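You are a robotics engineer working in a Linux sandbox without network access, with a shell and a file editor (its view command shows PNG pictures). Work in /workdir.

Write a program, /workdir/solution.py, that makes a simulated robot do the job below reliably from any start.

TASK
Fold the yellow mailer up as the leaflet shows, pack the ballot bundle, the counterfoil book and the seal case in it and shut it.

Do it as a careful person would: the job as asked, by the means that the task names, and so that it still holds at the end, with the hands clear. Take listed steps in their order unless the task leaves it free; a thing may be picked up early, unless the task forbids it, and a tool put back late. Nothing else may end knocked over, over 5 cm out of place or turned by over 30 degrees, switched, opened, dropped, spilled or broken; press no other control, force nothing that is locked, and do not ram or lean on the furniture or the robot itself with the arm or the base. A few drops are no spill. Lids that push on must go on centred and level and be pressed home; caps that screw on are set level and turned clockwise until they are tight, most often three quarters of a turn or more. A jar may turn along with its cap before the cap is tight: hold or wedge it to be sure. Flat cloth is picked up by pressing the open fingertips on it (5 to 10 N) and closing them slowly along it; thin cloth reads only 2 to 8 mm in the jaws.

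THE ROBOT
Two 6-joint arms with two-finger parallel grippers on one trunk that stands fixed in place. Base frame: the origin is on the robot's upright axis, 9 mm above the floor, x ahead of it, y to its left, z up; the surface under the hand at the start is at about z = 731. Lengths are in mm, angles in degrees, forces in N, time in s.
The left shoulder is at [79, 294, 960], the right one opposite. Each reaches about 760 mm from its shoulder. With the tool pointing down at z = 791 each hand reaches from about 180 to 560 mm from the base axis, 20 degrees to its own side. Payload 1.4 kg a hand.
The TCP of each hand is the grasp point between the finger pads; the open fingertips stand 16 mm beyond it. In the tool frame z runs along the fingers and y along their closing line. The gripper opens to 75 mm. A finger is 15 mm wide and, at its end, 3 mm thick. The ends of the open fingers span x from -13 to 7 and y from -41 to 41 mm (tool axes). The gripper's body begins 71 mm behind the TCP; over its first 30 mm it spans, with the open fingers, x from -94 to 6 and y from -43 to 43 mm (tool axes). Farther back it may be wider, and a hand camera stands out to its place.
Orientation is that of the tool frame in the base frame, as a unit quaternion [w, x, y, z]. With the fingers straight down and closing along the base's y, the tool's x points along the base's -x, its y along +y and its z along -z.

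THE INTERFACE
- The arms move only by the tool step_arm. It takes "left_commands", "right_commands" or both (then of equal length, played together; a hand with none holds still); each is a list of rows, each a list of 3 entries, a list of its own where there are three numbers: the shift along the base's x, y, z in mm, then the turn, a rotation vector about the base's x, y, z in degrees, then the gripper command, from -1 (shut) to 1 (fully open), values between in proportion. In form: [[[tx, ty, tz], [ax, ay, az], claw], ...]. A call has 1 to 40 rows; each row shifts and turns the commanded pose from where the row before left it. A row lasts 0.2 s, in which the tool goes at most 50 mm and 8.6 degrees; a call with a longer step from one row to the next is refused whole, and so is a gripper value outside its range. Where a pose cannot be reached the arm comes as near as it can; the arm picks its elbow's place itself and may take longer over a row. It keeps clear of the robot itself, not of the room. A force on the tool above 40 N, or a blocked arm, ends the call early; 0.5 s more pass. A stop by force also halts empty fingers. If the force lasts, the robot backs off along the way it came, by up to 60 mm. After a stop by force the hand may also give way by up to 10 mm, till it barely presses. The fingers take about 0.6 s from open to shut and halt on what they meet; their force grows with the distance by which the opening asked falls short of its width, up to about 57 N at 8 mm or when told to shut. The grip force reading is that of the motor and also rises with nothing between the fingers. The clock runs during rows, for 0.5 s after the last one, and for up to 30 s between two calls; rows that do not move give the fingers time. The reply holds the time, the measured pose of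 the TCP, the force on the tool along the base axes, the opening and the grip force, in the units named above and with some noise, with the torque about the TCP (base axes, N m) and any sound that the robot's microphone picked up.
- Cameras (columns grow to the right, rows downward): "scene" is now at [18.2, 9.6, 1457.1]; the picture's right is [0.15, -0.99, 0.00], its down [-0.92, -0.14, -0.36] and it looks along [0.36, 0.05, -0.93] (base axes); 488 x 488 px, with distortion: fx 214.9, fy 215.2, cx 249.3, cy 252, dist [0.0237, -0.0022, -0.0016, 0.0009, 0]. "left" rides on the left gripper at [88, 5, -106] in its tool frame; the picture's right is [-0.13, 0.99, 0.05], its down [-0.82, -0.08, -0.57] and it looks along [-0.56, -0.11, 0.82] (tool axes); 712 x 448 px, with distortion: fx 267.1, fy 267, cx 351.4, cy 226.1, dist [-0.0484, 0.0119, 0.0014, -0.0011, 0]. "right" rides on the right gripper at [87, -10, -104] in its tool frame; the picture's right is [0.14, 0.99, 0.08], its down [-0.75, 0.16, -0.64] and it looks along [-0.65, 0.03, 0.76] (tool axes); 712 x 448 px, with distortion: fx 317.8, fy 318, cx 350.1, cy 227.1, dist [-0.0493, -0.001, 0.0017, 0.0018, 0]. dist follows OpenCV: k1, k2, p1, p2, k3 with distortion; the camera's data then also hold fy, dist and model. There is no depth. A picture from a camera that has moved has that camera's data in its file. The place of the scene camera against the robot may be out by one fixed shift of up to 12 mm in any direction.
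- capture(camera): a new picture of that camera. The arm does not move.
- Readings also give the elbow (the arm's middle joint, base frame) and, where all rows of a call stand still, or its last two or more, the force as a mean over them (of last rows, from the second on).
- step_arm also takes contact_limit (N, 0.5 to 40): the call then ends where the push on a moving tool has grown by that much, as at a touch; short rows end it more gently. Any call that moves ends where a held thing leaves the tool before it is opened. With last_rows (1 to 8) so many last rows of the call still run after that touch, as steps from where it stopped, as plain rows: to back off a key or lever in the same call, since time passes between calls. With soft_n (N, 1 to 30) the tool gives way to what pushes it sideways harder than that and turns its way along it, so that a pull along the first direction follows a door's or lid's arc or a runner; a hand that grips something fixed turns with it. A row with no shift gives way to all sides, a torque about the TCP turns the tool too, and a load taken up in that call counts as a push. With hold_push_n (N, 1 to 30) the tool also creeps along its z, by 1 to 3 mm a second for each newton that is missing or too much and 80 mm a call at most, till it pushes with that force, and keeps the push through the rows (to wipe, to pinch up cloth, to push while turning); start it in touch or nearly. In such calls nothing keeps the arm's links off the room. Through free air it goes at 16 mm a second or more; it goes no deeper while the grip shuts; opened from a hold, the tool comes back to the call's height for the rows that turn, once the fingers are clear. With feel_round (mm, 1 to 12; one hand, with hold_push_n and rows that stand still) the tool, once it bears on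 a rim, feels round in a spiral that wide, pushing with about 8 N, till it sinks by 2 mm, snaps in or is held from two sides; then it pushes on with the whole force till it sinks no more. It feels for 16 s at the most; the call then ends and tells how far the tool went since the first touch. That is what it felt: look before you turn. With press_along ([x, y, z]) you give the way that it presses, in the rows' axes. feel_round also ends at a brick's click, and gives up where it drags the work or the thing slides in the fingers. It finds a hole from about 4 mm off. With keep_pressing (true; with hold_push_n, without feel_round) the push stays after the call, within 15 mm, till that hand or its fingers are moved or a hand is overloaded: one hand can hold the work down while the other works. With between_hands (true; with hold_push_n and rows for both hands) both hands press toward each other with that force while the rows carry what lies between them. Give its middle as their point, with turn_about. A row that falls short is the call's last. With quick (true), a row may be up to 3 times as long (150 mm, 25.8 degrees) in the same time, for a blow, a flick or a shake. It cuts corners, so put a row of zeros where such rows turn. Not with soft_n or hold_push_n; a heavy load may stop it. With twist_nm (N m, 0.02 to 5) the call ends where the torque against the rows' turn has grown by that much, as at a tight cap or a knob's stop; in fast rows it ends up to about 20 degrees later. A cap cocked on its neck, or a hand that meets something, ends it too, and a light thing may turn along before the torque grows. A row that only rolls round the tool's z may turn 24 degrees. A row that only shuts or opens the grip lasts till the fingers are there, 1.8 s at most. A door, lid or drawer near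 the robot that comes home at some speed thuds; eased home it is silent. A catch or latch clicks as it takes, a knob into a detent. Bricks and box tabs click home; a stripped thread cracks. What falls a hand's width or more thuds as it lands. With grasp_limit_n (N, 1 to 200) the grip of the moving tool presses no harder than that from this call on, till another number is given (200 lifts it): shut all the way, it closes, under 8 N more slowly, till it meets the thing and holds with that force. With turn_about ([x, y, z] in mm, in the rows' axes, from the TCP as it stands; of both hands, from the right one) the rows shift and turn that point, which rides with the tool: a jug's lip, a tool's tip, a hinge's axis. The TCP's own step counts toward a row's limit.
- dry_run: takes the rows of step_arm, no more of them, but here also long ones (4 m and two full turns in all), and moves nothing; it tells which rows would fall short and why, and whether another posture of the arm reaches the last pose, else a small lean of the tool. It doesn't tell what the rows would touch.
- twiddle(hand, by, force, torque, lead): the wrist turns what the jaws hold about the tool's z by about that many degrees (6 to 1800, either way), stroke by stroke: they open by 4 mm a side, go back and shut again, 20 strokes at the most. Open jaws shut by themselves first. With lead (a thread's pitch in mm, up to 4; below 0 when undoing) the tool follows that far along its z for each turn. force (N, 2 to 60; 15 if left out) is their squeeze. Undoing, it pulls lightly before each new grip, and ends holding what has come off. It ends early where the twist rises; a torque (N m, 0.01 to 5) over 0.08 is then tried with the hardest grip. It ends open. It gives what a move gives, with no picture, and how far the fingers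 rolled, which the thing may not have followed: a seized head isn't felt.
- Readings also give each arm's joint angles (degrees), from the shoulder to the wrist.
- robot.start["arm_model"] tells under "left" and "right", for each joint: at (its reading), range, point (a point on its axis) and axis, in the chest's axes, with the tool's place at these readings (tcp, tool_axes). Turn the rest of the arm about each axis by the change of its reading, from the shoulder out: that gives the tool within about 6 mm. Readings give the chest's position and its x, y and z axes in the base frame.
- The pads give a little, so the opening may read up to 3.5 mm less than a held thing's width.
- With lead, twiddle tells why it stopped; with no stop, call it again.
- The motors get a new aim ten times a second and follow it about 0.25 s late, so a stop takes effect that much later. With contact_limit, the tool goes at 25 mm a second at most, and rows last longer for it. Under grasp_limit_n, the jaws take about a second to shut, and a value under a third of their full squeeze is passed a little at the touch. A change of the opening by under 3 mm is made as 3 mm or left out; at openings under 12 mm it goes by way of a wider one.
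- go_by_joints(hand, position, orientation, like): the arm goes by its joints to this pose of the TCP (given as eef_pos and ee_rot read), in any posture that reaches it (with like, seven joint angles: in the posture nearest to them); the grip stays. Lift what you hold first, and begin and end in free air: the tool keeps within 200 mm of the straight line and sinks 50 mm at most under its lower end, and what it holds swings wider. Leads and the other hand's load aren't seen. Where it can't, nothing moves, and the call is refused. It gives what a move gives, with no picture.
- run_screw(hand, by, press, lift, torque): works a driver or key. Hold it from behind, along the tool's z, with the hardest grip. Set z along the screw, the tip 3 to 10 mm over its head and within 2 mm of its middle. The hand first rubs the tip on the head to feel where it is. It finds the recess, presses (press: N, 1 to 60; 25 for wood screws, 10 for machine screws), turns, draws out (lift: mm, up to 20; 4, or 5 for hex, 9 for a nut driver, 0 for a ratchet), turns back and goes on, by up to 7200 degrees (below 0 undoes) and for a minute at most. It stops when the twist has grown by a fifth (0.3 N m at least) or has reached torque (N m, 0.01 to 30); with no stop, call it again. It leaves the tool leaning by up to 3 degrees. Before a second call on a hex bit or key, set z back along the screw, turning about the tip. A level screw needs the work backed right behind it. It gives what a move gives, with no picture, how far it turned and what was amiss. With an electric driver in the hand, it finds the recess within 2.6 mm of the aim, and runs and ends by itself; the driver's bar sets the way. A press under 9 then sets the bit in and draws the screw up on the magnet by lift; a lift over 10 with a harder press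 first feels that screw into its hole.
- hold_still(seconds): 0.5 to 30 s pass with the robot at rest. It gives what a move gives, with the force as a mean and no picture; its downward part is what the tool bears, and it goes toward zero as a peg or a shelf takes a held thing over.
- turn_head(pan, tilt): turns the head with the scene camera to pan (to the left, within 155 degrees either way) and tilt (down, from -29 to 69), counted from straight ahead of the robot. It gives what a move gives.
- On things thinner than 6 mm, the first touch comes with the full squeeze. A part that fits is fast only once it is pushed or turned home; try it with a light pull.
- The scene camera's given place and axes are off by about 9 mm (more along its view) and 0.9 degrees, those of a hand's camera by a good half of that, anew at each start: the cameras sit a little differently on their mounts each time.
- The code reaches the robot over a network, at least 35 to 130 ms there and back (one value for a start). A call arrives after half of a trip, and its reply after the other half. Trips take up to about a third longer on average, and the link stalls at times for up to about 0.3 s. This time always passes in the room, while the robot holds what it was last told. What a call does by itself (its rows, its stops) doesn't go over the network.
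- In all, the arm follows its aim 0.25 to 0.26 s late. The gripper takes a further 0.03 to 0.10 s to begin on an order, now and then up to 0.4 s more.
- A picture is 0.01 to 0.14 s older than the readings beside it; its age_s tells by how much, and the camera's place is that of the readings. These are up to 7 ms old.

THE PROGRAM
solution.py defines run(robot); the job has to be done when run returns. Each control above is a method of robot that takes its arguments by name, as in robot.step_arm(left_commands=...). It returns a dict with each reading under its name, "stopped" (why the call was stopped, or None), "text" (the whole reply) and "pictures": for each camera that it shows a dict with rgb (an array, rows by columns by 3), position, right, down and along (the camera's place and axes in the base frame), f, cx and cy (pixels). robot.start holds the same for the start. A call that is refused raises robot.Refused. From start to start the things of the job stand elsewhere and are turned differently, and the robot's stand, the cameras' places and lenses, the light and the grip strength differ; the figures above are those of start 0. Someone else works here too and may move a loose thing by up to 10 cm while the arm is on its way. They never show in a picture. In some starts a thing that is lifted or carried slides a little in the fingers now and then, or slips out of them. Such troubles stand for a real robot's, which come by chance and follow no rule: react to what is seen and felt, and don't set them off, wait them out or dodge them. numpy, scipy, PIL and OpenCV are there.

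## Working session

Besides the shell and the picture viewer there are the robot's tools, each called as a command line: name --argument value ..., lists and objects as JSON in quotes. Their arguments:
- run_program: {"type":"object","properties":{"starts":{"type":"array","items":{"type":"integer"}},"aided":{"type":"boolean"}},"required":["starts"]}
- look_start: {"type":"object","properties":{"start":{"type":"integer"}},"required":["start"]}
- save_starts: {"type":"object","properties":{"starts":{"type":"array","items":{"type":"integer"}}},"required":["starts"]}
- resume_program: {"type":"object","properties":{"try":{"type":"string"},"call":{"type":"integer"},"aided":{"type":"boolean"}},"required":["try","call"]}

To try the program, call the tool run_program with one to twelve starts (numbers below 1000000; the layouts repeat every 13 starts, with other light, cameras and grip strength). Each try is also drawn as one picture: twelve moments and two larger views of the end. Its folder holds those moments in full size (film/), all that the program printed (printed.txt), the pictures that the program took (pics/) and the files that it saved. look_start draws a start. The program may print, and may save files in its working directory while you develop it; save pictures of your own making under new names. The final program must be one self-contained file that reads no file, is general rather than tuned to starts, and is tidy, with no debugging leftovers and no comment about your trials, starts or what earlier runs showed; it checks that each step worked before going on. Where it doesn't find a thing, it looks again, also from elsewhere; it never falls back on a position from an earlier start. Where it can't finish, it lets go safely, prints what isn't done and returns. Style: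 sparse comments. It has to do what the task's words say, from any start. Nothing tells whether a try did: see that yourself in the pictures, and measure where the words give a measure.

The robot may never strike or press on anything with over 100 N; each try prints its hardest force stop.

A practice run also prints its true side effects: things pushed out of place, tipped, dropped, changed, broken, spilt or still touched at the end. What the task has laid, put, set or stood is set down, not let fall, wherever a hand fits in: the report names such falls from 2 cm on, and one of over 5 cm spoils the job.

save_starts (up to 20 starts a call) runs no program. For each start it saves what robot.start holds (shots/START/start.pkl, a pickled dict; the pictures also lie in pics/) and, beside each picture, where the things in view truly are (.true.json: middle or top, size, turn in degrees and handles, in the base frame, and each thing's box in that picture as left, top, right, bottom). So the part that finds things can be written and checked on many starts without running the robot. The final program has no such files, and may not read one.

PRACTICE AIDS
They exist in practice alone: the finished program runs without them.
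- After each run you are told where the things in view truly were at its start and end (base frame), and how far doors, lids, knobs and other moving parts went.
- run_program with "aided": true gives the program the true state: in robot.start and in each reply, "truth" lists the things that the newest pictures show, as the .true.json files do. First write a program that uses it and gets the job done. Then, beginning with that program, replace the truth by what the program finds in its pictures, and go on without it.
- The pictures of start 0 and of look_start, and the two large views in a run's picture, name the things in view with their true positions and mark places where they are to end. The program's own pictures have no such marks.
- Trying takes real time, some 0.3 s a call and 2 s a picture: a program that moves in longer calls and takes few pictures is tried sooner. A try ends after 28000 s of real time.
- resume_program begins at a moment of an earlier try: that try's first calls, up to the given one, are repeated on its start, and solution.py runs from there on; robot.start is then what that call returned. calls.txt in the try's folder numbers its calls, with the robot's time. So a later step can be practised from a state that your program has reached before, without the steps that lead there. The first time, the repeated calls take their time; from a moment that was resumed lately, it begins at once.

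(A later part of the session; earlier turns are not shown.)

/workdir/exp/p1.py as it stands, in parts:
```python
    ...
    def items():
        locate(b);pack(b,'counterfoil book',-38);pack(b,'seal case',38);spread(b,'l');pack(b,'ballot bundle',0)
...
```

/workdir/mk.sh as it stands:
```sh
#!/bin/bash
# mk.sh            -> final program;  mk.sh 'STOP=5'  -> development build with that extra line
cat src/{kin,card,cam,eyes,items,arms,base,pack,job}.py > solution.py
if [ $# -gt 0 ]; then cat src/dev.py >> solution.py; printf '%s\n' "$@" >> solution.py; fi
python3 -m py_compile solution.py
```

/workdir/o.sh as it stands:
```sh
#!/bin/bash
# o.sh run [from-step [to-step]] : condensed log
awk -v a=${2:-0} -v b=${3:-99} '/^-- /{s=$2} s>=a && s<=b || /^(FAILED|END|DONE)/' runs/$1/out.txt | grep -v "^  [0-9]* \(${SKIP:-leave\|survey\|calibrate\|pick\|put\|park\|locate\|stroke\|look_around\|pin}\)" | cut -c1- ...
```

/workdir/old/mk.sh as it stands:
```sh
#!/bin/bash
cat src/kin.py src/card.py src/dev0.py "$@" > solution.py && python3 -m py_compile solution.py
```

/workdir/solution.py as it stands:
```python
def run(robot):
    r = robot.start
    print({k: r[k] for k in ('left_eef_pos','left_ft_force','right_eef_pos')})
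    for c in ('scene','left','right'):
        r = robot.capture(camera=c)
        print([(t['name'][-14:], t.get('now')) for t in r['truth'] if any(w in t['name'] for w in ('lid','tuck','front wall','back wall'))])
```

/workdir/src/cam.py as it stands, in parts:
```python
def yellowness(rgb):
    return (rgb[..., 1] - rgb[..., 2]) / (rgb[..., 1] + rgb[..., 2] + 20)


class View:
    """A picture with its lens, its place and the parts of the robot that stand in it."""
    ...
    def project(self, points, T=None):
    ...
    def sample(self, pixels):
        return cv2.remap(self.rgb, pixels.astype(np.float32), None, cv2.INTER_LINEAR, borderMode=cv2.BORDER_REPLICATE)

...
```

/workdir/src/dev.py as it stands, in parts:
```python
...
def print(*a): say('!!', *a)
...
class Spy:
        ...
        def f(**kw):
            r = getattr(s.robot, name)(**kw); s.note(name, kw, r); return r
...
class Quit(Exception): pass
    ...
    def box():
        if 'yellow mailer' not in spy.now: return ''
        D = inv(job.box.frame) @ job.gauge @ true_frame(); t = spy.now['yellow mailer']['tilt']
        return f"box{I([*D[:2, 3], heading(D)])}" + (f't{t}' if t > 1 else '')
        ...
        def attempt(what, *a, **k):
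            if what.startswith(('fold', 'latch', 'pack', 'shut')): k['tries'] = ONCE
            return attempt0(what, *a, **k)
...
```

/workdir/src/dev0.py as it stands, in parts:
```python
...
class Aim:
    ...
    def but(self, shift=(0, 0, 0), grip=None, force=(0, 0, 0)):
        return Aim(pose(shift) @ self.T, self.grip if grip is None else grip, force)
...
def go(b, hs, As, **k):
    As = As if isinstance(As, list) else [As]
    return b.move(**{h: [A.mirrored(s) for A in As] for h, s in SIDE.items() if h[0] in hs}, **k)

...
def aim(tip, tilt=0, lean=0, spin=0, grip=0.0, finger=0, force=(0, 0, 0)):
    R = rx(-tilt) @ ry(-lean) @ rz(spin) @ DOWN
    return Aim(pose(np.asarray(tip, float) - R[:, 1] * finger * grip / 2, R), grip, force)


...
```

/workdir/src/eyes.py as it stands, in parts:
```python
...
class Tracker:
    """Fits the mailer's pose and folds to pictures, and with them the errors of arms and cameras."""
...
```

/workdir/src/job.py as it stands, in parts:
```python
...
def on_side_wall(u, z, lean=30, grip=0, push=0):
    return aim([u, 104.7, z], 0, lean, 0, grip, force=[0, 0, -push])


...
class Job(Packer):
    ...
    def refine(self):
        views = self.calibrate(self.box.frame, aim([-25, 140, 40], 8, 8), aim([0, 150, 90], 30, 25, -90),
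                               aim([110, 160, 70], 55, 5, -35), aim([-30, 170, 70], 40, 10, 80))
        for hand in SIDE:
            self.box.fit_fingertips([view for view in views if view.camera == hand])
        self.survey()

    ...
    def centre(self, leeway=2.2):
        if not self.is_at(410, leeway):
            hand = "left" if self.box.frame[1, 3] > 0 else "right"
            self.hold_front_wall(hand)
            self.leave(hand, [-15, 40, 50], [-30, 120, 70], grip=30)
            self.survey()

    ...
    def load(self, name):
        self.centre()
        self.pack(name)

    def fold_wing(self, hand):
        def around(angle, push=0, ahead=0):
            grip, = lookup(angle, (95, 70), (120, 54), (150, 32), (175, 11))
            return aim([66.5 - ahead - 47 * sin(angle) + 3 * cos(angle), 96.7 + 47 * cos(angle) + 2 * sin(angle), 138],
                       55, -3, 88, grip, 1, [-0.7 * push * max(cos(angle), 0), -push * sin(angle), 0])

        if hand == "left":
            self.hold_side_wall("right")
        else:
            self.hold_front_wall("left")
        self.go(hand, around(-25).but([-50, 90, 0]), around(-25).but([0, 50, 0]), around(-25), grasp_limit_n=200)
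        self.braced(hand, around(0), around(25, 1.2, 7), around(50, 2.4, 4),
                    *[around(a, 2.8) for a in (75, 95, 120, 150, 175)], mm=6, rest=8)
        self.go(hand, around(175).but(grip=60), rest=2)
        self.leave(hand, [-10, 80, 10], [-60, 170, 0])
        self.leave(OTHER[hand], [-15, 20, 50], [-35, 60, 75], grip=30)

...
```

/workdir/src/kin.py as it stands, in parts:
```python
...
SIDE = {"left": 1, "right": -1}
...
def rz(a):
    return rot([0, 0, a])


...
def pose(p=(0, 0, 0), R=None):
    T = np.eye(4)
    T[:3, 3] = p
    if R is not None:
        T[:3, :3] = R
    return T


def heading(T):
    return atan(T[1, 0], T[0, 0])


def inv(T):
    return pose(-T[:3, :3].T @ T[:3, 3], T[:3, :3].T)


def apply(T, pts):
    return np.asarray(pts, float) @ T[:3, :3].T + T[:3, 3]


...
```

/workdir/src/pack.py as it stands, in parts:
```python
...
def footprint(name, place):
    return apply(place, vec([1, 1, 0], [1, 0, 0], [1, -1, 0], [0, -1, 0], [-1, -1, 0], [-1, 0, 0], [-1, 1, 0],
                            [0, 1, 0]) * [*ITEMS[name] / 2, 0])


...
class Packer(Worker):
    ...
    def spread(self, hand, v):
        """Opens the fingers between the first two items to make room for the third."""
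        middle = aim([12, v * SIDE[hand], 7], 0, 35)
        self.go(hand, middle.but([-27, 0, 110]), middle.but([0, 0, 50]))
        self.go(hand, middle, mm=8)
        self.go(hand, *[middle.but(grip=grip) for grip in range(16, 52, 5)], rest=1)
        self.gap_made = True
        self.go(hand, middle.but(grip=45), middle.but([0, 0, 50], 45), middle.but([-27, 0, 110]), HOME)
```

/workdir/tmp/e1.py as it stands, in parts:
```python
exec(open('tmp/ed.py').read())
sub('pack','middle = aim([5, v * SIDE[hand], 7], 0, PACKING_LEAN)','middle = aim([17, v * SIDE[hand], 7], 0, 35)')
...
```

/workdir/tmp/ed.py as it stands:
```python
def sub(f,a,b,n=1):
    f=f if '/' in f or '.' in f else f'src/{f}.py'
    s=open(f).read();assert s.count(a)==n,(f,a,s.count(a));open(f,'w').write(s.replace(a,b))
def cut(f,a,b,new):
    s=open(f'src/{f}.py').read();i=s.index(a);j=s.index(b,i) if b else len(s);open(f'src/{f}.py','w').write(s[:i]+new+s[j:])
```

resume_program --try "112_start405" --call 450 --aided true

```text
start 405: the program ran to its end; ended at 897 s after 3 calls; force stops 0; side effects: returns lid is still touched; picture: runs/113_start405/film.png
truly, at the start (base frame, mm): yellow mailer middle [405.0, 147.0, 741.0], turned -83.0 degrees; ballot bundle middle [606.0, 421.0, 747.0], turned 79.0 degrees; yellow mailer inside top [409.0, 148.0, 742.0], turned -83.0 degrees; counterfoil book middle [472.0, -287.0, 747.0], turned -18.0 degrees; seal case middle [417.0, 557.0, 747.0], turned -45.0 degrees; yellow mailer left inner wall middle [379.0, 370.0, 741.0], turned to 0.0 degrees (shut 90.0, open 0.0); yellow mailer right front ear middle [319.0, 2.0, 741.0], turned to -0.0 degrees (shut 90.0, open 0.0); yellow mailer left wall top middle [384.0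, 331.0, 741.0], turned to 0.0 degrees (shut 90.0, open 0.0); yellow mailer left outer wall middle [388.0, 291.0, 741.0], turned to 0.0 degrees (shut 90.0, open 0.0); yellow mailer front wall middle [303.0, 136.0, 741.0], turned to 0.0 degrees (shut 90.0, open 0.0); yellow mailer left front ear middle [288.0, 270.0, 741.0], turned to -0.0 degrees (shut 90.0, open 0.0); yellow mailer right outer wall middle [422.0, 3.0, 741.0], turned to -0.0 degrees (shut 90.0, open 0.0); yellow mailer left back ear middle [490.0, 293.0, 741.0], turned to 0.0 degrees (shut 90.0, open 0.0); yellow mailer right wall top middle [426.0, -36.0, 741.0], turned to 0.0 degrees (shut 90.0, open 0.0); yellow mailer right inner wall middle [431.0, -75.0, 741.0], turned to 0.0 degrees (shut 90.0, open 0.0); yellow mailer left lid wing middle [594.0, 295.0, 741.0], turned to 0.0 degrees (shut 90.0, open 0.0)
truly, at the end (base frame, mm): yellow mailer middle [404.0, -3.0, 741.0], turned -86.0 degrees; seal case middle [405.0, -7.0, 750.0], turned 3.0 degrees; yellow mailer left wall top middle [395.0, 102.0, 814.0], turned to 90.6 degrees (shut 90.0, open 0.0); yellow mailer left lid wing middle [394.0, 92.0, 792.0], turned to 92.4 degrees (shut 90.0, open 0.0); yellow mailer lid middle [404.0, -3.0, 819.0], turned to 84.0 degrees (shut 90.0, open 0.0); yellow mailer left outer wall middle [395.0, 105.0, 777.0], turned to 89.6 degrees (shut 90.0, open 0.0); yellow mailer tuck flap middle [340.0, -8.0, 792.0], turned to 95.2 degrees (shut 90.0, open 0.0); yellow mailer front wall middle [337.0, -8.0, 777.0], turned to 89.7 degrees (shut 90.0, open 0.0); yellow mailer back wall middle [469.0, 2.0, 777.0], turned to 91.0 degrees (shut 90.0, open 0.0); yellow mailer right lid wing middle [408.0, -99.0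, 792.0], turned to 92.3 degrees (shut 90.0, open 0.0); yellow mailer right wall top middle [412.0, -108.0, 814.0], turned to 89.6 degrees (shut 90.0, open 0.0); yellow mailer right front ear middle [375.0, -111.0, 776.0], turned to 89.6 degrees (shut 90.0, open 0.0); yellow mailer right outer wall middle [412.0, -111.0, 777.0], turned to 89.6 degrees (shut 90.0, open 0.0); leaflet middle [791.0, -290.0, 872.0], turned -102.0 degrees
truly, parts that move: yellow mailer left inner wall turns from 90 (shut) to 0 (open) degrees: 0 at the start, 0 to 109.8 on the way, 88.9 at the end; yellow mailer right front ear turns from 90 (shut) to 0 (open) degrees: -0 at the start, -73.1 to 172 on the way, 89.6 at the end; yellow mailer left wall top turns from 90 (shut) to 0 (open) degrees: 0 at the start, -0.1 to 92.1 on the way, 90.6 at the end; yellow mailer left outer wall turns from 90 (shut) to 0 (open) degrees: 0 at the start, 0 to 90.4 on the way, 89.6 at the end; yellow mailer front wall turns from 90 (shut) to 0 (open) degrees: 0 at the start, 0 to 160 on the way, 89.7 at the end; yellow mailer left front ear turns from 90 (shut) to 0 (open) degrees: -0 at the start, -73.1 to 172 on the way, 89.6 at the end; yellow mailer right outer wall turns from 90 (shut) to 0 (open) degrees: -0 at the start, -0 to 90.3 on the way, 89.6 at the end; yellow mailer left back ear turns from 90 (shut) to 0 (open) degrees: 0 at the start, -30.4 to 158 on the way, 89.6 at the end
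{'left_eef_pos': [389.2, 53.9, 837.4], 'left_ft_force': [-0.7, 4.5, 17.6], 'right_eef_pos': [341.2, -253.6, 887.2]}
[(' left lid wing', 92.4), ('low mailer lid', 84.0), ('iler tuck flap', 95.2), ('ler front wall', 89.7), ('iler back wall', 91.0), ('right lid wing', 92.3)]
[(' left lid wing', 92.4), ('low mailer lid', 84.0), ('iler tuck flap', 95.2), ('ler front wall', 89.7), ('iler back wall', 91.0), ('right lid wing', 92.3)]
[(' left lid wing', 92.4), ('low mailer lid', 84.0), ('iler tuck flap', 95.2), ('ler front wall', 89.7), ('iler back wall', 91.0), ('right lid wing', 92.3)]
```

```bash
cd /workdir && ./mk.sh && cat src/items.py && python - <<'E'
import cv2,numpy as np,glob
fs=sorted(glob.glob('runs/112_start405/pics/*.png'))
print([f.split('/')[-1][:-4] for f in fs[-70:-25]])
E
```

```text
ITEMS = {"ballot bundle": vec(90, 54), "counterfoil book": vec(90, 46), "seal case": vec(75, 48)}


def from_above(view, height):
    """The logarithm of a view's colours on the table's grid, and the cells that it sees."""
    points = np.dstack([GRID, np.full(GRID.shape[:2], height)])
    ahead = (points - view.eye) @ view.T[:3, 2] > 20
    return np.log(view.sample(view.project(points)) + 12), view.sees(points) & ahead


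def distance(cells):
    return CELL * ndimage.distance_transform_edt(~cells) if cells.any() else np.full(cells.shape, 1e3)


def hull(cells):
    return cover([cv2.convexHull(GRID[cells].astype(np.float32))[:, 0]] if cells.any() else [])


def map_table(view, frame, angles):
    """The cells of the table top, and those of large pale things on it, such as the leaflet."""
    colour, seen = from_above(view, frame[2, 3])
    colour, mailer = cv2.GaussianBlur(colour, (0, 0), 1.2), distance(shadow(frame, angles))
    around = seen & (abs(mailer - 40) < 20) & (GRID[..., 0] > frame[0, 3])
    tint = colour - np.median(colour[around], 0)
    even = seen & (norm(np.dstack(np.gradient(colour, axis=(0, 1)))) < 0.04)
    even &= (np.ptp(tint, axis=-1) < 0.16) & (abs(tint.mean(-1) + 0.15) < 0.5)
    patches = ndimage.label(ndimage.binary_opening(ndimage.median_filter(even, 3), iterations=3))[0]
    top = hull(np.isin(patches, patches[around]) & (patches > 0))
    pale = (tint[..., 2] > 0.3) & (tint[..., 1] > 0.2) & (mailer > 10) & (distance(top) < 100)
    patches, count = ndimage.label(pale & (GRID[..., 0] > 450))
    large = [hull(top & (patches == k)) for k in range(1, count + 1) if (top & (patches == k)).sum() > 1000]
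    return top, np.any(large + [top & False], 0)


def find_item(view, name, table, where, bare, favour):
    """The pose of the patch that has an item's size and colour, and how clearly it stands out."""
    colour, seen = from_above(view, table + 12)
    where = where & seen
    if not (where & bare).any():
        return None, 0
    ground = np.median(colour[where & bare], 0)
    window = ndimage.find_objects((distance(where) < 70).astype(int))[0]
    colour, where = colour[window], where[window]
    lettering = np.maximum(abs(colour - cv2.medianBlur(colour, 5))[..., 1] - 0.08, 0)
    red, green, blue = np.moveaxis(cv2.morphologyEx(colour, cv2.MORPH_CLOSE, np.ones((3, 3))) - ground, -1, 0)
    odd = {"ballot bundle": np.maximum(3 * (red - 1.5 * green + 0.5 * blue), blue), "counterfoil book": blue,
           "seal case": np.maximum(2.5 * (red - green), blue - 0.2)}[name]
    odd = np.tanh(np.maximum(odd, -0.15) + 2 * lettering)
    scores = []
    for turn in range(0, 180, 15):
        u, v = np.moveaxis((GRID[:35, :35] - GRID[17, 17]) @ rz(turn)[:2, :2], -1, 0)
        ends, sides = abs(u) - ITEMS[name][0] / 2, abs(v) - ITEMS[name][1] / 2
        out = np.maximum(ends, sides)
        masks = [out < -4] + [(abs(out - 11) < 5) & (edge > 0) & (s * along > 0)
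                              for edge, along in ((ends, u), (sides, v)) for s in (1, -1)]
        inside, *beside = [cv2.filter2D(odd, -1, mask / mask.sum()) for mask in masks]
        red, green, blue = np.moveaxis(cv2.filter2D(colour, -1, (out < -8) / (out < -8).sum()), -1, 0)
        pink, reddish = red - 1.5 * green + 0.5 * blue - 0.14, red - green - 0.46
        fits = {"ballot bundle": np.minimum(pink, -reddish), "counterfoil book": -pink, "seal case": reddish}[name]
        scores.append((inside - (np.max(beside, 0) + np.mean(beside, 0)) / 2) * np.clip(0.6 + fits / 0.1, 0, 1))
    score = (np.max(scores, 0) + favour[window]) * where
    return trace_item(view, ITEMS[name], [*GRID[window].reshape(-1, 2)[score.argmax()], table]), score.max()


def trace_item(view, size, near):
    """The pose near a place at which an item's edges run best along those in the view."""
    patch = np.stack(np.meshgrid(np.arange(-80, 81.0), np.arange(-60, 61.0), 16, indexing="ij"), -1)[:, :, 0]
    best = -1
    for turn in range(0, 180, 3):
        T, score = pose(near, rz(turn)), 0
        eye = apply(inv(T), view.eye)
        picture = cv2.GaussianBlur(view.sample(view.project(apply(T, patch))) ** 0.5, (0, 0), 1.5)
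        for axis, window in enumerate([(int(size[1]), 1), (1, int(size[0]))]):
            strength = (1 + axis) * norm(cv2.blur(np.gradient(picture, axis=axis), window)) ** 0.5
            for s in (1, -1):
                flank = max(s * eye[axis] - size[axis] / 2, 0) * 16 / eye[2]
                score += sum(np.roll(strength, -s * round(size[axis] / 2 + extra), axis) for extra in (0, flank))
        score -= score.max() * (norm(patch[..., :2]) / 42) ** 4
        if score.max() > best:
            best, found = score.max(), T @ pose(patch.reshape(-1, 3)[score.argmax()] * [1, 1, 0])
    return found
['276_right', '305_left', '306_right', '307_scene', '311_right', '312_scene', '317_left', '318_right', '340_left', '341_right', '342_scene', '344_left', '345_right', '346_scene', '349_left', '355_right', '356_scene', '364_left', '365_right', '366_scene', '368_right', '374_left', '375_scene', '383_left', '384_right', '385_scene', '387_left', '388_right', '389_scene', '396_left', '402_right', '403_scene', '411_left', '412_right', '413_scene', '417_left', '418_scene', '425_left', '426_right', '427_scene', '431_right', '432_scene', '439_left', '440_right', '441_scene']
```

```bash
cd /workdir && python - <<'E'
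import cv2,numpy as np
d='runs/112_start405/pics/'
ims=[cv2.resize(cv2.imread(d+n+'_scene.png')[195:275,195:305],None,fx=4,fy=4,interpolation=cv2.INTER_CUBIC) for n in ('366','385','403','413','427','441')]
cv2.imwrite('tmp/m.png',np.vstack([np.hstack(ims[:3]),np.hstack(ims[3:])]))
E
```

```text
(no output)
```

View /workdir/tmp/m.png

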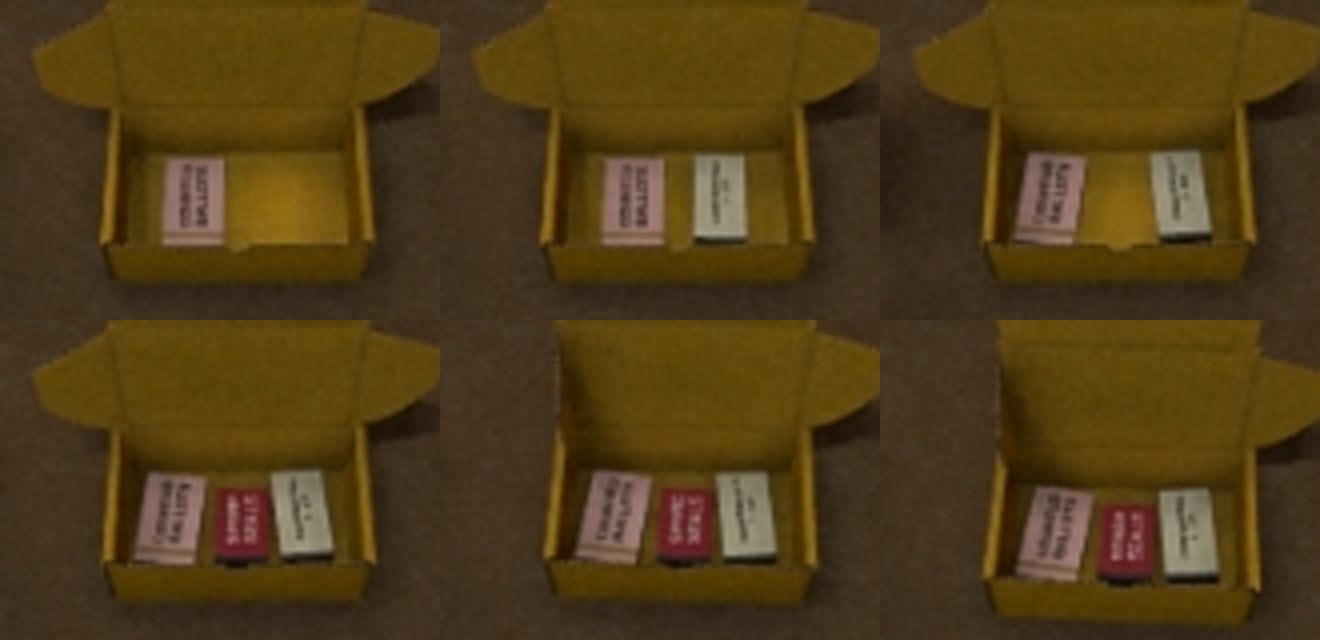

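```bash
cd /workdir && cat > tmp/pc.py <<'E'
import sys,glob,pickle; sys.path.insert(0,'.')
from solution import *
for f in sorted(glob.glob('runs/*/marks.pkl')):
    if f.split('/')[1]<sys.argv[1]: continue
    try: ms=pickle.load(open(f,'rb'))
    except Exception: continue
    for m in ms:
        if m['next'] in (15,16):
            t=m['truth']; B=pose(t['yellow mailer']['centre'],rz(t['yellow mailer']['yaw']+90)); o=[]
            for n in list(ITEMS)[:m['next']-13]:
                P=inv(B)@pose(t[n]['centre'],rz(t[n]['yaw'])); S=inv(m['box']['frame'])@m['job']['items'][n]
                h=lambda P:(heading(P)+90)%180-90
                o.append(f"{n[0]}[{P[0,3]:3.0f} {P[1,3]:3.0f} {h(P):3.0f}]"+(f" {abs(footprint(n,P)[:,1]).max():.0f}/{abs(footprint(n,S)[:,1]).max():.0f}" if m['next']==16 else f"u{S[0,3]:.0f}"))
            print(f.split('/')[1] if m['next']==15 else ' ->',*o,end='' if m['next']==15 else '\n')
E
python tmp/pc.py 080 | tail -50
```

```text
080_start1 b[ 10  38   1]u12 c[ 15 -38   0]u12 -> b[ 13  59  -6] 91/67 c[ 17 -57  10] 87/61 s[  5  -3   1] 28/39
080_start11 b[  7  38  -1]u7 c[ 18 -37   2]u15 -> b[ 10  58  -6] 90/67 c[ 18 -57   8] 86/61 s[ 10  -4   0] 28/31
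080_start8 b[ 12 -37  -1]u11 c[ 17  39   1]u11 -> b[ 17 -56   6] 88/65 c[ 18  59  -8] 88/63 s[  9   3   0] 27/38
082_start3 b[ 11  37  -1]u12 c[ 12 -38   1]u9 -> b[ 14  57  -7] 89/64 c[ 15 -58   6] 86/63 s[ 10  -4   1] 29/37
082_start5 b[ 10  39   1]u10 c[ 15 -39  -1]u12 -> b[ 13  57  -6] 88/67 c[ 17 -58   9] 88/63 s[  7  -4   2] 29/40
082_start6 b[ 11  39  -1]u11 c[ 10 -38  -1]u13 -> b[ 14  56  -6] 87/67 c[ 14 -59   6] 87/62 s[  9  -2   0] 26/39
085_start12 b[ 11 -37   2]u14 c[  8  38   0]u13 -> b[ 13 -53   7] 86/65 c[ 10  60  -6] 87/61 s[ 10   4  -1] 28/38
085_start33 b[ 12 -37   0]u11 c[  6  39  -1]u9 -> b[ 15 -54   6] 85/65 c[  9  61  -6] 88/63 s[  9   4  -2] 29/39
088_start27 b[ 12  37  -2]u14 c[ 19 -39  -1]u17 -> b[ 14  52  -7] 84/63 c[ 17 -60   8] 89/65 s[  7  -5   0] 29/42
088_start28 b[ 10  40  -1]u11 c[ 12 -38   0]u15 -> b[ 14  58  -8] 91/68 c[ 16 -57   8] 86/62 s[ 11  -4  -1] 29/32
088_start30 b[ 11  36  -1]u10 c[ 19 -39  -2]u16 -> b[ 14  55  -7] 87/66 c[ 18 -60   7] 89/62 s[ 12  -6   2] 32/40
088_start42 b[ 14  39   0]u13 c[ 15 -36   1]u12 -> b[ 16  62  -7] 95/76 c[ 18 -51   7] 79/52 s[ 12  -0  -1] 25/32
088_start44 b[ 11  38  -1]u13 c[ 14 -39  -2]u12 -> b[ 14  54  -7] 86/67 c[ 16 -59   8] 88/63 s[  5  -4   1] 29/40
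088_start61 b[  5  37   0]u7 c[ 11 -38   0]u13 -> b[  9  54  -6] 86/65 c[ 15 -61   2] 86/62 s[  9  -5   0] 29/39
 -> b[ 17  61  -5] 92/68 c[ 18 -59   6] 87/58 s[ 11  -5   0] 29/38
091_start74 b[  4  37  -1]u6 c[  6 -40   0]u10 -> b[  6  53  -3] 82/65 c[ 10 -61   5] 88/64 s[  5  -6   0] 30/39
091_start75 b[  4  38   2]u5 c[ 13 -37   1]u9 -> b[  6  66  -2] 94/75 c[ 14 -54   5] 81/53 s[  4  -2  -2] 27/35
091_start76 b[  3  40  -1]u5 c[ 11 -38   1]u9 -> b[  6  56  -4] 86/68 c[ 15 -56   7] 85/61 s[  4  -3  -1] 28/38
091_start77 b[  7 -37   2]u8 c[  4  39   0]u7 -> b[  9 -53   5] 84/66 c[  5  62  -4] 88/63 s[  5   5   0] 29/41
093_start78 b[  7  39   0]u6 c[ -1 -38   1]u2 -> b[  8  55  -4] 85/66 c[  1 -59   4] 85/62 s[  4  -3  -1] 28/37
093_start79 b[  6  38  -1]u7 c[ 13 -38  -1]u9 -> b[ 10  54  -5] 85/65 c[ 17 -57   8] 86/61 s[  7  -5   0] 29/30
093_start80 b[  4  37  -1]u5 c[  6 -40  -1]u10 -> b[  5  54  -3] 83/65 c[  8 -61   5] 88/63 s[ -2  -5  -1] 30/39
093_start81 b[  5  39  -1]u6 c[  5 -37   1]u3 -> b[  6  55  -5] 86/67 c[  8 -57   5] 84/62 s[ 11  -3   1] 28/36
093_start82 b[  7  36  -1]u7 c[  9 -38   1]u7 -> b[  9  53  -5] 84/64 c[ 14 -58   6] 86/63 s[  8  -4  -2] 29/37
093_start83 b[  6  36  -2]u6 c[  9 -38   0]u5 -> b[  8  52  -5] 83/63 c[ 13 -61   7] 90/62 s[  7  -4   2] 29/41
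093_start84 b[  8  39  -1]u8 c[  7 -35  -1]u9 -> b[ 11  54  -6] 85/66 c[ 11 -57   6] 85/60 s[  5  -4   1] 29/30
093_start85 b[  6 -37   2]u8 c[ -1  40  -1]u2 -> b[  9 -54   5] 85/66 c[  0  61  -4] 87/64 s[  4   4  -2] 29/39
093_start86 b[  4 -37   0]u7 c[ 11  36   1]u9 -> b[  6 -54   3] 83/63 c[ 15  60  -7] 88/60 s[  3   5   1] 30/38
093_start88 b[  3  37   0]u4 c[ 10 -37   0]u7 -> b[  5  55  -3] 84/66 c[ 13 -58   6] 86/61 s[  7  -4  -1] 29/29
095_start100 b[  7  40   0]u7 c[  3 -39   0]u7 -> b[  8  57  -3] 86/67 c[  6 -57   3] 82/64 s[  3  -2   0] 26/37
095_start87 b[  5  38   0]u7 c[  4 -38   0]u8 -> b[  7  54  -3] 83/66 c[  7 -58   5] 85/62 s[  3  -4   0] 28/38
095_start90 b[  3 -37   2]u5 c[  5  39  -1]u8 -> b[  7 -55   3] 84/66 c[  7  60  -2] 84/63 s[  8   6   0] 30/39
095_start91 b[  3  39   1]u6 c[  4 -37   1]u7 -> b[  5  57  -2] 85/69 c[  8 -57   5] 84/61 s[  4  -3   0] 27/36
095_start92 b[  8  39  -2]u7 c[ 12 -39  -3]u10 -> b[ 10  54  -5] 85/67 c[ 16 -58   4] 84/62 s[  5  -5   1] 30/29
095_start93 b[  4  40   0]u8 c[  4 -38   1]u9 -> b[  7  59  -3] 88/71 c[  8 -58   4] 84/59 s[  1  -4   0] 28/40
096_start89 b[  1  38  -1]u3 c[  8 -38   0]u6 -> b[  3  59  -2] 88/67 c[ 14 -60   7] 89/60 s[ 11  -3  -4] 30/36
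097_start96 b[  4  37  -1]u8 c[  8 -37   2]u7 -> b[  7  54  -6] 85/65 c[ 13 -56   7] 85/63 s[  4  -4   1] 29/37
098_start101 b[  4  40   1]u6 c[  2 -38   0]u-1 -> b[  5  57  -1] 85/69 c[  5 -58   3] 83/61 s[  7  -3   0] 27/30
098_start102 b[  2  39  -1]u4 c[ 11 -36   1]u7 -> b[  4  56  -4] 86/67 c[ 15 -55   6] 83/61 s[  6  -3  -1] 28/31
098_start103 b[  2 -37   1]u7 c[  1  41   0]u6 -> b[  6 -55   3] 84/66 c[  3  61  -3] 86/63 s[  8   4  -2] 29/37
098_start104 b[  7  38   0]u7 c[  2 -37   1]u6 -> b[  9  54  -4] 84/66 c[  5 -60   4] 86/62 s[  6  -4   0] 28/37
098_start105 b[  4  37   0]u8 c[  9 -38  -2]u9 -> b[  7  55  -3] 84/64 c[ 14 -60   7] 89/63 s[  3  -5  -1] 30/39
098_start106 b[  4  40   1]u6 c[  5 -39   0]u9 -> b[  7  58  -4] 88/69 c[  8 -57   4] 83/62 s[ -0  -2  -1] 27/36
098_start107 b[  3  36   0]u6 c[  9 -38   1]u8 -> b[  7  57  -3] 86/64 c[ 13 -57   6] 85/64 s[  6  -4   0] 28/37
098_start108 b[  5  37   0]u7 c[ 13 -38   2]u9 -> b[  8  54  -3] 83/65 c[ 17 -58   6] 86/63 s[  7  -5   2] 30/38
098_start109 b[  5  37  -1]u6 c[ 10 -39   0]u8 -> b[  8  52  -3] 81/65 c[ 14 -61   7] 90/64 s[  8  -8  -1] 33/25
098_start110 b[  5  37  -1]u7 c[  5 -37  -2]u9 -> b[  8  55  -4] 85/65 c[  8 -59   4] 85/60 s[  4  -5   0] 29/29
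098_start111 b[  5 -38   0]u8 c[  6  38  -1]u10 -> b[  9 -55   4] 85/64 c[  8  62  -7] 90/63 s[  7   3  -2] 28/38
098_start112 b[  5 -39  -1]u6 c[  8  37   0]u5 -> b[  6 -55   0] 82/67 c[ 10  62   1] 86/62 s[  7   5   0] 29/39
105_start202 b[  5 -37  -1]u8 c[-104 482 -47]u8105_start204 b[  6  37   0]u8 c[  4 -38  -1]u9105_start207 b[  1 -36   1]u7 c[  8  38   0]u10105_start208 b[  6  38   0]u7 c[ -1 -38   1]u5105_start211 b[  6  37  -1]u9 c[  6 -38   2]u3
```

```bash
cd /workdir && grep -h "knead" runs/108_start204/out.txt | tail -3 | cut -c1-120; for r in 098_start101 098_start105 098_start109 105_start207; do grep -h "knead" runs/$r/out.txt | tail -1 | cut -c1-120; done; SKIP='survey' ./o.sh 098_start109 15 15 | head -50; grep "==" runs/098_start109/out.txt | sed -n '14,17p'
```

```text
  417 knead r[12 105 11]e[-4 -2 -4]F[0 -1 24]g15 box[6 1 1] 
  418 knead r[12 105 11]e[-6 2 -6]F[-1 0 25]g9 box[6 1 1] 
  419 knead r[12 105 11]e[-6 -1 -6]F[1 0 26]g15 box[6 1 1] 
  462 knead r[12 105 11]e[0 1 -3]F[-1 -1 22]g15 box[5 1 2] 
  336 knead r[12 105 11]e[-4 -3 -4]F[0 -2 21]g15 box[6 1 1] 
  316 knead r[12 105 11]e[-7 -3 -7]F[0 -1 18]g15 box[5 2 2] 
  450 knead r[12 105 11]e[-5 -3 -3]F[0 1 22]g15 box[5 2 1] 
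-- 15 pack the seal case
 * 370 spot scene seal case False [339 -479 69] err [10 4 -2]
  371 locate l[-131 479 239]e[2 2 -1]F[-2 -1 0]g75 r[-149 481 239]e[1 0 0]F[0 0 0]g75 box[1 1 0] 
 * 372 spot scene seal case True [337 -479 72] err [9 5 1]
  373 locate l[-60 248 134]e[-3 0 -1]F[-1 1 0]g39 r[-70 252 134]e[1 -2 0]F[0 1 0]g39 box[1 1 0] 
 * 373 spot scene seal case True [337 -479 72] err [9 5 1]
  374 spread r[12 4 57]e[-3 4 -1]F[-2 1 1]g0 box[1 1 0] 
  375 spread r[12 4 7]e[0 2 0]F[0 -1 1]g0 box[1 1 0] 
  376 spread r[12 4 7]e[0 2 -1]F[0 0 1]g51 box[1 1 0] 
  377 spread r[-70 252 134]e[0 1 1]F[-3 0 0]g0 box[1 1 0] 
  378 pick r[-87 478 58]e[-1 1 0]F[0 0 1]g75 box[1 1 0] 
 * 379 spot right seal case True [333 -493 72] err [-6 5 1]
  380 pick r[-88 485 34]e[0 -1 -1]F[0 -1 1]g75 box[1 1 0] 
  381 pick r[-88 486 4]e[-1 0 -1]F[0 1 2]g75 box[1 1 0] 
  382 pick r[-88 486 4]e[0 0 -1]F[0 0 1]g48 box[1 1 0] 
  383 pick r[-88 486 104]e[2 0 2]F[0 0 -1]g48 box[1 1 0] 
  384 pack r[-23 254 110]e[-3 0 -1]F[-1 1 -1]g48 box[1 1 0] 
 * 386 see 0.99 [416 3 1] box[1 1 0] lt=90/83 li=90/96
  387 pack r[-8 4 105]e[-1 0 0]F[-2 3 0]g48 box[1 1 0] 
  388 put r[0 4 42]e[0 2 -1]F[0 0 1]g48 box[1 1 0] 
  389 put r[0 2 6]e[0 3 0]F[0 0 1]g48 box[1 1 0] 
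  390 put r[0 2 6]e[0 3 -1]F[-1 0 0]g52 box[1 1 0] 
  391 put r[0 2 106]e[2 0 2]F[0 0 -1]g52 box[1 1 0] 
  392 pack r[-70 252 134]e[1 -1 0]F[0 0 0]g10 box[1 1 0] 
 * 396 see 0.99 [416 3 1] box[0 1 0] lt=90/83 li=90/96
 * 396 spot scene seal case True [432 4 0] err [-8 -8 0]
== 15 call 397 t=750
DONE
END f=89 b=91 lid=91 tuck=89 lfe=90 lbe=90 lo=90 lt=83 li=97 lw=93 rfe=90 rbe=90 ro=90 rt=89 ri=90 rw=93 wall 1288
== 13 call 347 t=659
== 14 call 370 t=696
== 15 call 397 t=750
== 16 call 412 t=784
```

```bash
cd /workdir && cat src/cam.py && grep -n "def \|^class " src/eyes.py && sed -n '/def agreement/,/^$/p' src/eyes.py && cat tmp/lo.py
```

```text
def yellowness(rgb):
    return (rgb[..., 1] - rgb[..., 2]) / (rgb[..., 1] + rgb[..., 2] + 20)


class View:
    """A picture with its lens, its place and the parts of the robot that stand in it."""

    def __init__(self, camera, picture, reply):
        self.camera = camera
        self.rgb = cv2.GaussianBlur(np.asarray(picture["rgb"], np.float32), (0, 0), 0.7)
        self.f = vec(picture["f"], picture.get("fy", picture["f"]))
        self.centre = vec(picture["cx"], picture["cy"])
        self.dist = np.array(picture.get("dist", np.zeros(5)), float)
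        u, _, vt = np.linalg.svd(np.array([picture["right"], picture["down"], picture["along"]], float).T)
        self.mount = pose(picture["position"], u @ vt)
        self.joints = {hand: inverse(reading(reply, hand), side)[0] for hand, side in SIDE.items()}
        self.opening = {hand: reply[hand + "_opening"] for hand in SIDE}
        self.play = np.zeros(6)
        if camera in SIDE:
            self.mount = inv(reading(reply, camera)) @ self.mount

    def on_mount(self, errors):
        return pose(errors[6:9]) @ self.mount @ pose(R=rot(errors[9:12]))

    def placed(self, errors):
        """The camera's pose, given six joint offsets, the shift and turn of its mount and the shoulder's shift."""
        if self.camera not in SIDE:
            return self.on_mount(errors)
        tool = forward(self.joints[self.camera] + errors[:6] + self.play, SIDE[self.camera])
        return pose(errors[12:]) @ tool @ self.on_mount(errors)

    def settle(self, errors):
        self.T = self.placed(errors[self.camera])
        self.eye = self.T[:3, 3]
        parts = []
        for hand, side in SIDE.items():
            own = hand == self.camera
            gripper, arm = bulk(self.joints[hand] + errors[hand][:6] + own * self.play, side, self.opening[hand])
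            parts.append(np.vstack([gripper] if own else [gripper, arm]) + [*errors[hand][12:], 0])
        self.balls = np.vstack(parts)

    def project(self, points, T=None):
        p = apply(inv(self.T if T is None else T), points)
        z = np.maximum(p[..., 2], 1.0)
        x, y = p[..., 0] / z, p[..., 1] / z
        r = np.minimum(x * x + y * y, 3.5)
        k1, k2, p1, p2, k3 = self.dist
        return np.stack([x * k + 2 * p1 * x * y + p2 * (r + 2 * x * x),
                         y * k + p1 * (r + 2 * y * y) + 2 * p2 * x * y], -1) * self.f + self.centre

    def sample(self, pixels):
        return cv2.remap(self.rgb, pixels.astype(np.float32), None, cv2.INTER_LINEAR, borderMode=cv2.BORDER_REPLICATE)

    def sees(self, points):
        """Which points are in the picture and not behind the robot."""
        pixels, centres, radii = self.project(points), self.balls[:, :3] - self.eye, self.balls[:, 3] + 3
        along = unit(points - self.eye) @ centres.T
        hidden = (dot(centres, centres) - along ** 2 < radii ** 2) & (along > 0)
        hidden &= along - radii < norm(points - self.eye)[..., None]
        past_trunk = np.cross(points - self.eye, TRUNK_EDGE - self.eye)[..., 1] > 0
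        return ((pixels > 3) & (pixels < vec(*self.rgb.shape[1::-1]) - 4)).all(-1) & ~hidden.any(-1) & (
            past_trunk | (self.eye[0] > TRUNK_EDGE[0]))


class Edges:
    """The edges of the mailer that a view should show, and how strongly it shows an edge beside each."""

    def __init__(self, view, places, reach, panels=None):
        rim = RIM if panels is None else RIM[panels[RIM[:, 0].astype(int)]]
        panel, crease = rim[:, 0].astype(int), rim[:, 7] > 0
        R, each = places[panel, :3, :3], np.arange(len(rim))
        point, out, face = dot(R, rim[:, None, 1:4]) + places[panel, :3, 3], dot(R, rim[:, None, 4:7]), R[..., 2]
        normal = unit(np.cross(np.cross(out, face), point - view.eye))
        normal *= np.where(dot(normal, out) < 0, -1, 1)[:, None]
        within = cast(places, view.eye, point - 1.5 * out - view.eye)
        within[panel, each] = np.inf
        point += normal * 1.5 * np.where(crease, 1, abs(dot(normal, face)))[:, None]
        pixel = view.project(point)
        step = view.project(point + normal) - pixel
        scale = np.maximum(norm(step), 1e-3)
        beyond = cast(places, view.eye, point + normal * (2 + 1.5 / scale)[:, None] - view.eye)
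        free, gap = np.isinf(beyond.min(0)), (beyond.min(0) - 1) * norm(point - view.eye)
        behind = places[beyond.argmin(0)]
        level = (abs(dot(behind[:, :3, 2], face)) > 0.97) & (abs(dot(behind[:, :3, 2], point - behind[:, :3, 3])) < 4)
        keep = (within.min(0) > 0.998) & (free | ~level & (crease | (gap > -3))) & view.sees(point)
        self.panel, self.point, self.normal = panel[keep], point[keep], normal[keep]
        self.free, self.scale = free[keep], scale[keep]
        self.length = np.minimum(norm(np.cross(np.cross(out, face), unit(point - view.eye)))[keep] * self.scale * 2, 1)
        self.offset = self.strength = np.zeros(0)
        if keep.any():
            self.search(view, pixel[keep], unit(step[keep]), np.clip(reach * self.scale, 1.5, 50))

    def search(self, view, pixel, way, reach):
        offsets = np.arange(-np.ceil(reach.max()) - 2.5, np.ceil(reach.max()) + 2.6, 0.5)
        rgb = view.sample(pixel[:, None] + way[:, None] * offsets[:, None])
        inner, outer, offsets, each = rgb[:, :-8], rgb[:, 8:], offsets[4:-4], np.arange(len(pixel))
        contrast = norm(rgb[:, 2:-6] - rgb[:, 6:-2]) / (np.maximum(norm(inner), norm(outer)) + 20)
        drop = yellowness(inner) - yellowness(outer) * np.minimum((norm(outer) + 20) / (norm(inner) + 20), 1)
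        gate = np.where(self.free[:, None], drop - 0.02, yellowness(outer) - 0.17)
        gate = np.clip(np.minimum(gate, yellowness(inner) - 0.2) / 0.06, 0, 1)
        strength = gate * contrast / (contrast + np.where(self.free, 0.08, 0.06)[:, None])
        peak = (contrast[:, 1:-1] >= contrast[:, :-2]) & (contrast[:, 1:-1] >= contrast[:, 2:])
        near = np.exp(-0.5 * (offsets[1:-1] / reach[:, None]) ** 2) * (abs(offsets[1:-1]) <= reach[:, None])
        merit = strength[:, 1:-1] * near * peak
        k = merit.argmax(1) + 1
        a, b, c = (contrast[each, k + i] for i in (-1, 0, 1))
        self.offset = (offsets[k] + np.clip(0.25 * (a - c) / np.minimum(a - 2 * b + c, -1e-6), -0.5, 0.5)) / self.scale
        self.strength = merit.max(1)
10:def cell_of(points):
14:def cover(polygons):
22:def shadow(frame, angles, eye=vec(0, 0, 1e6)):
28:class Tracker:
31:    def __init__(self, table):
38:    def nudge(self, views, step):
47:    def fit(self, views, reaches, loose=(), learn=False, panels=None):
82:    def fit_fingertips(self, views):
100:    def agreement(self, view, reach=3):
106:    def support(self, views, crease, angle):
114:    def follow(self, views, creases=()):
126:    def search(self, view):
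    def agreement(self, view, reach=3):
        """The share of the mailer's outline that the view shows where it should be."""
        edges = Edges(view, folded(self.frame, self.fold), reach)
        length = edges.length * edges.free
        return (length @ (edges.strength > 0.3) + 2) / (length.sum() + 3)

import sys,pickle,copy
exec(open('solution.py').read())
np.set_printoptions(precision=2,suppress=True)
def jobat(run,step):
    M=[m for m in pickle.load(open(f'runs/{run}/marks.pkl','rb')) if m['next']==step][0]
    job=Job.__new__(Job);job.box=Tracker(740);vars(job).update(copy.deepcopy(M['job']));vars(job.box).update(M['box']);return job
def viewat(L,n,job):
    e=[e for e in L if e['n']==n][0];c=e['kw']['camera'];v=View(c,e['reply']['pictures'][c],e['last']);v.settle(job.box.errors);return v
```

```bash
cd /workdir && cat > tmp/pc2.py <<'E'
import sys,glob,pickle; sys.path.insert(0,'.')
from solution import *
rows=[];ims=[]
for f in sorted(glob.glob('runs/*/marks.pkl')):
    if f.split('/')[1]<sys.argv[1]: continue
    for m in pickle.load(open(f,'rb')):
        if m['next']==16:
            t=m['truth']; B=pose(t['yellow mailer']['centre'],rz(t['yellow mailer']['yaw']+90))
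            vs=np.vstack([footprint(n,inv(B)@pose(t[n]['centre'],rz(t[n]['yaw']))) for n in ITEMS])[:,1]
            v=View.__new__(View); vars(v).update(m['scene'])
            for s in (1,-1):
                g=np.stack(np.meshgrid(np.arange(-30,51,5.),s*np.arange(70,100.),17.5,indexing='ij'),-1)[:,:,0]
                y=yellowness(v.sample(v.project(apply(m['box']['frame'],g))))
                rel=y/np.median(y[:,-3:])
                rows.append(((s*vs).max(),70+np.nonzero((rel<0.5).any(0))[0].max(initial=0),rel[:,17].min(),rel[:,19].min(),rel[:,21].min(),np.median(y[:,-3:])))
rows=np.array(sorted(rows)); np.set_printoptions(precision=2,suppress=True,linewidth=200)
print(rows[:70:5]);print(rows[-16:]); d=rows[:,1]-rows[:,0]; print(len(rows),d.mean(),d.std(),d.min(),d.max())
E
python tmp/pc2.py 080
```

```text
[[78.98 80.    0.8   0.8   0.81  0.36]
 [82.44 83.    0.77  0.82  0.81  0.43]
 [83.23 83.    0.71  0.74  0.76  0.59]
 [83.93 86.    0.55  0.7   0.8   0.59]
 [84.08 85.    0.6   0.7   0.76  0.49]
 [84.44 87.    0.43  0.6   0.73  0.44]
 [84.78 86.    0.56  0.71  0.76  0.43]
 [84.97 87.    0.5   0.64  0.71  0.41]
 [85.24 87.    0.49  0.63  0.71  0.46]
 [85.52 86.    0.53  0.65  0.76  0.49]
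 [85.81 86.    0.52  0.65  0.74  0.63]
 [85.98 85.    0.6   0.74  0.83  0.51]
 [86.18 87.    0.46  0.61  0.69  0.63]
 [86.9  88.    0.41  0.57  0.69  0.34]]
[[88.34 88.    0.36  0.52  0.67  0.39]
 [88.57 89.    0.3   0.42  0.57  0.6 ]
 [88.57 89.    0.31  0.44  0.58  0.44]
 [88.64 89.    0.35  0.49  0.62  0.43]
 [89.05 90.    0.32  0.42  0.54  0.42]
 [89.34 91.    0.21  0.31  0.45  0.55]
 [89.55 90.    0.29  0.42  0.57  0.34]
 [89.56 91.    0.19  0.28  0.46  0.65]
 [89.57 90.    0.29  0.39  0.5   0.56]
 [89.99 92.    0.09  0.16  0.3   0.41]
 [90.18 90.    0.26  0.35  0.51  0.47]
 [90.56 92.    0.18  0.27  0.38  0.53]
 [90.76 92.    0.1   0.19  0.34  0.53]
 [91.53 92.    0.13  0.24  0.38  0.33]
 [94.46 95.   -0.08 -0.05  0.01  0.32]
 [94.76 95.    0.01  0.06  0.15  0.32]]
100 1.2115307792701102 1.029143820220301 -1.296328411762019 4.057272935958579
```

```bash
cd /workdir && cat > tmp/e.py <<'E'
exec(open('tmp/ed.py').read())
sub('pack','middle = aim([12, v * SIDE[hand], 7], 0, 35)','middle = aim([22, v * SIDE[hand], 7], 0, 35)')
sub('pack','middle.but([-27, 0, 110])','middle.but([-37, 0, 110])',2)
sub('job','''    def fold_wing(self, hand):''','''    def crowded(self):
        """The sides on which an item lies where a wing of the lid has to go."""
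        def strip(v, z):
            points = apply(self.box.frame, [[(u, v, z) for u in range(-30, 51, 5)]])
            return yellowness(self.scene.sample(self.scene.project(points)))

        return [hand for hand, s in SIDE.items() if strip(89 * s, 17.5).min() < 0.45 * np.median(strip(100 * s, 35))]

    def push_inward(self, hand):
        """Opens the fingers astride a side wall, which pushes the items away from it."""
        def astride(z, grip):
            return on_side_wall(min(8, 30 - 0.56 * z), z, 33, grip)

        self.centre()
        self.go(hand, astride(110, 40), astride(42, 40), grasp_limit_n=200)
        self.go(hand, astride(28, 14), rest=2)
        self.go(hand, astride(9, 14), *[astride(9, grip) for grip in range(18, 43, 4)], mm=4, rest=1)
        self.go(hand, astride(9, 30), astride(42, 30), mm=8)
        self.go(hand, astride(110, 30), HOME)

    def gather(self):
        with suppress(Trouble):
            self.attempt("push the items together", lambda: self.push_inward(self.crowded()[0]),
                         lambda: not self.crowded())

    def fold_wing(self, hand):''')
sub('job','''        for hand in SIDE:
            yield f"fold the {hand} wing"''','''        yield "make room for the wings", self.gather
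        for hand in SIDE:
            yield f"fold the {hand} wing"''')
E
python tmp/e.py && ./mk.sh && cat > tmp/pc3.py <<'E'
import sys,glob,pickle; sys.path.insert(0,'.')
from solution import *
rows=[]
for f in sorted(glob.glob('runs/*/marks.pkl')):
    if f.split('/')[1]<sys.argv[1]: continue
    for m in pickle.load(open(f,'rb')):
        if m['next']==16:
            t=m['truth']; B=pose(t['yellow mailer']['centre'],rz(t['yellow mailer']['yaw']+90))
            vs=np.vstack([footprint(n,inv(B)@pose(t[n]['centre'],rz(t[n]['yaw']))) for n in ITEMS])[:,1]
            j=Job.__new__(Job); j.box=Tracker(740); vars(j.box).update(m['box']); j.scene=View.__new__(View); vars(j.scene).update(m['scene'])
            c=j.crowded()
            rows+=[(round((s*vs).max(),1),h in c) for h,s in SIDE.items()]
print(sorted(float(a) for a,b in rows if b), sorted(float(a) for a,b in rows if not b)[-6:])
E
python tmp/pc3.py 080; ./mk.sh 'STOP=17' "SPLIT=('push_inward',)"; grep "== 15" runs/091_start75/out.txt runs/088_start42/out.txt
```

```text
[84.9, 85.6, 85.6, 85.6, 86.3, 86.3, 87.3, 87.4, 87.5, 87.5, 87.6, 87.7, 87.9, 88.0, 88.0, 88.0, 88.3, 88.3, 88.3, 88.6, 88.6, 88.6, 89.0, 89.3, 89.5, 89.6, 89.6, 90.0, 90.2, 90.6, 90.8, 91.5, 94.5, 94.8] [87.0, 87.1, 87.4, 88.0, 88.1, 88.3]
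runs/091_start75/out.txt:== 15 call 496 t=914
runs/088_start42/out.txt:== 15 call 385 t=708
```

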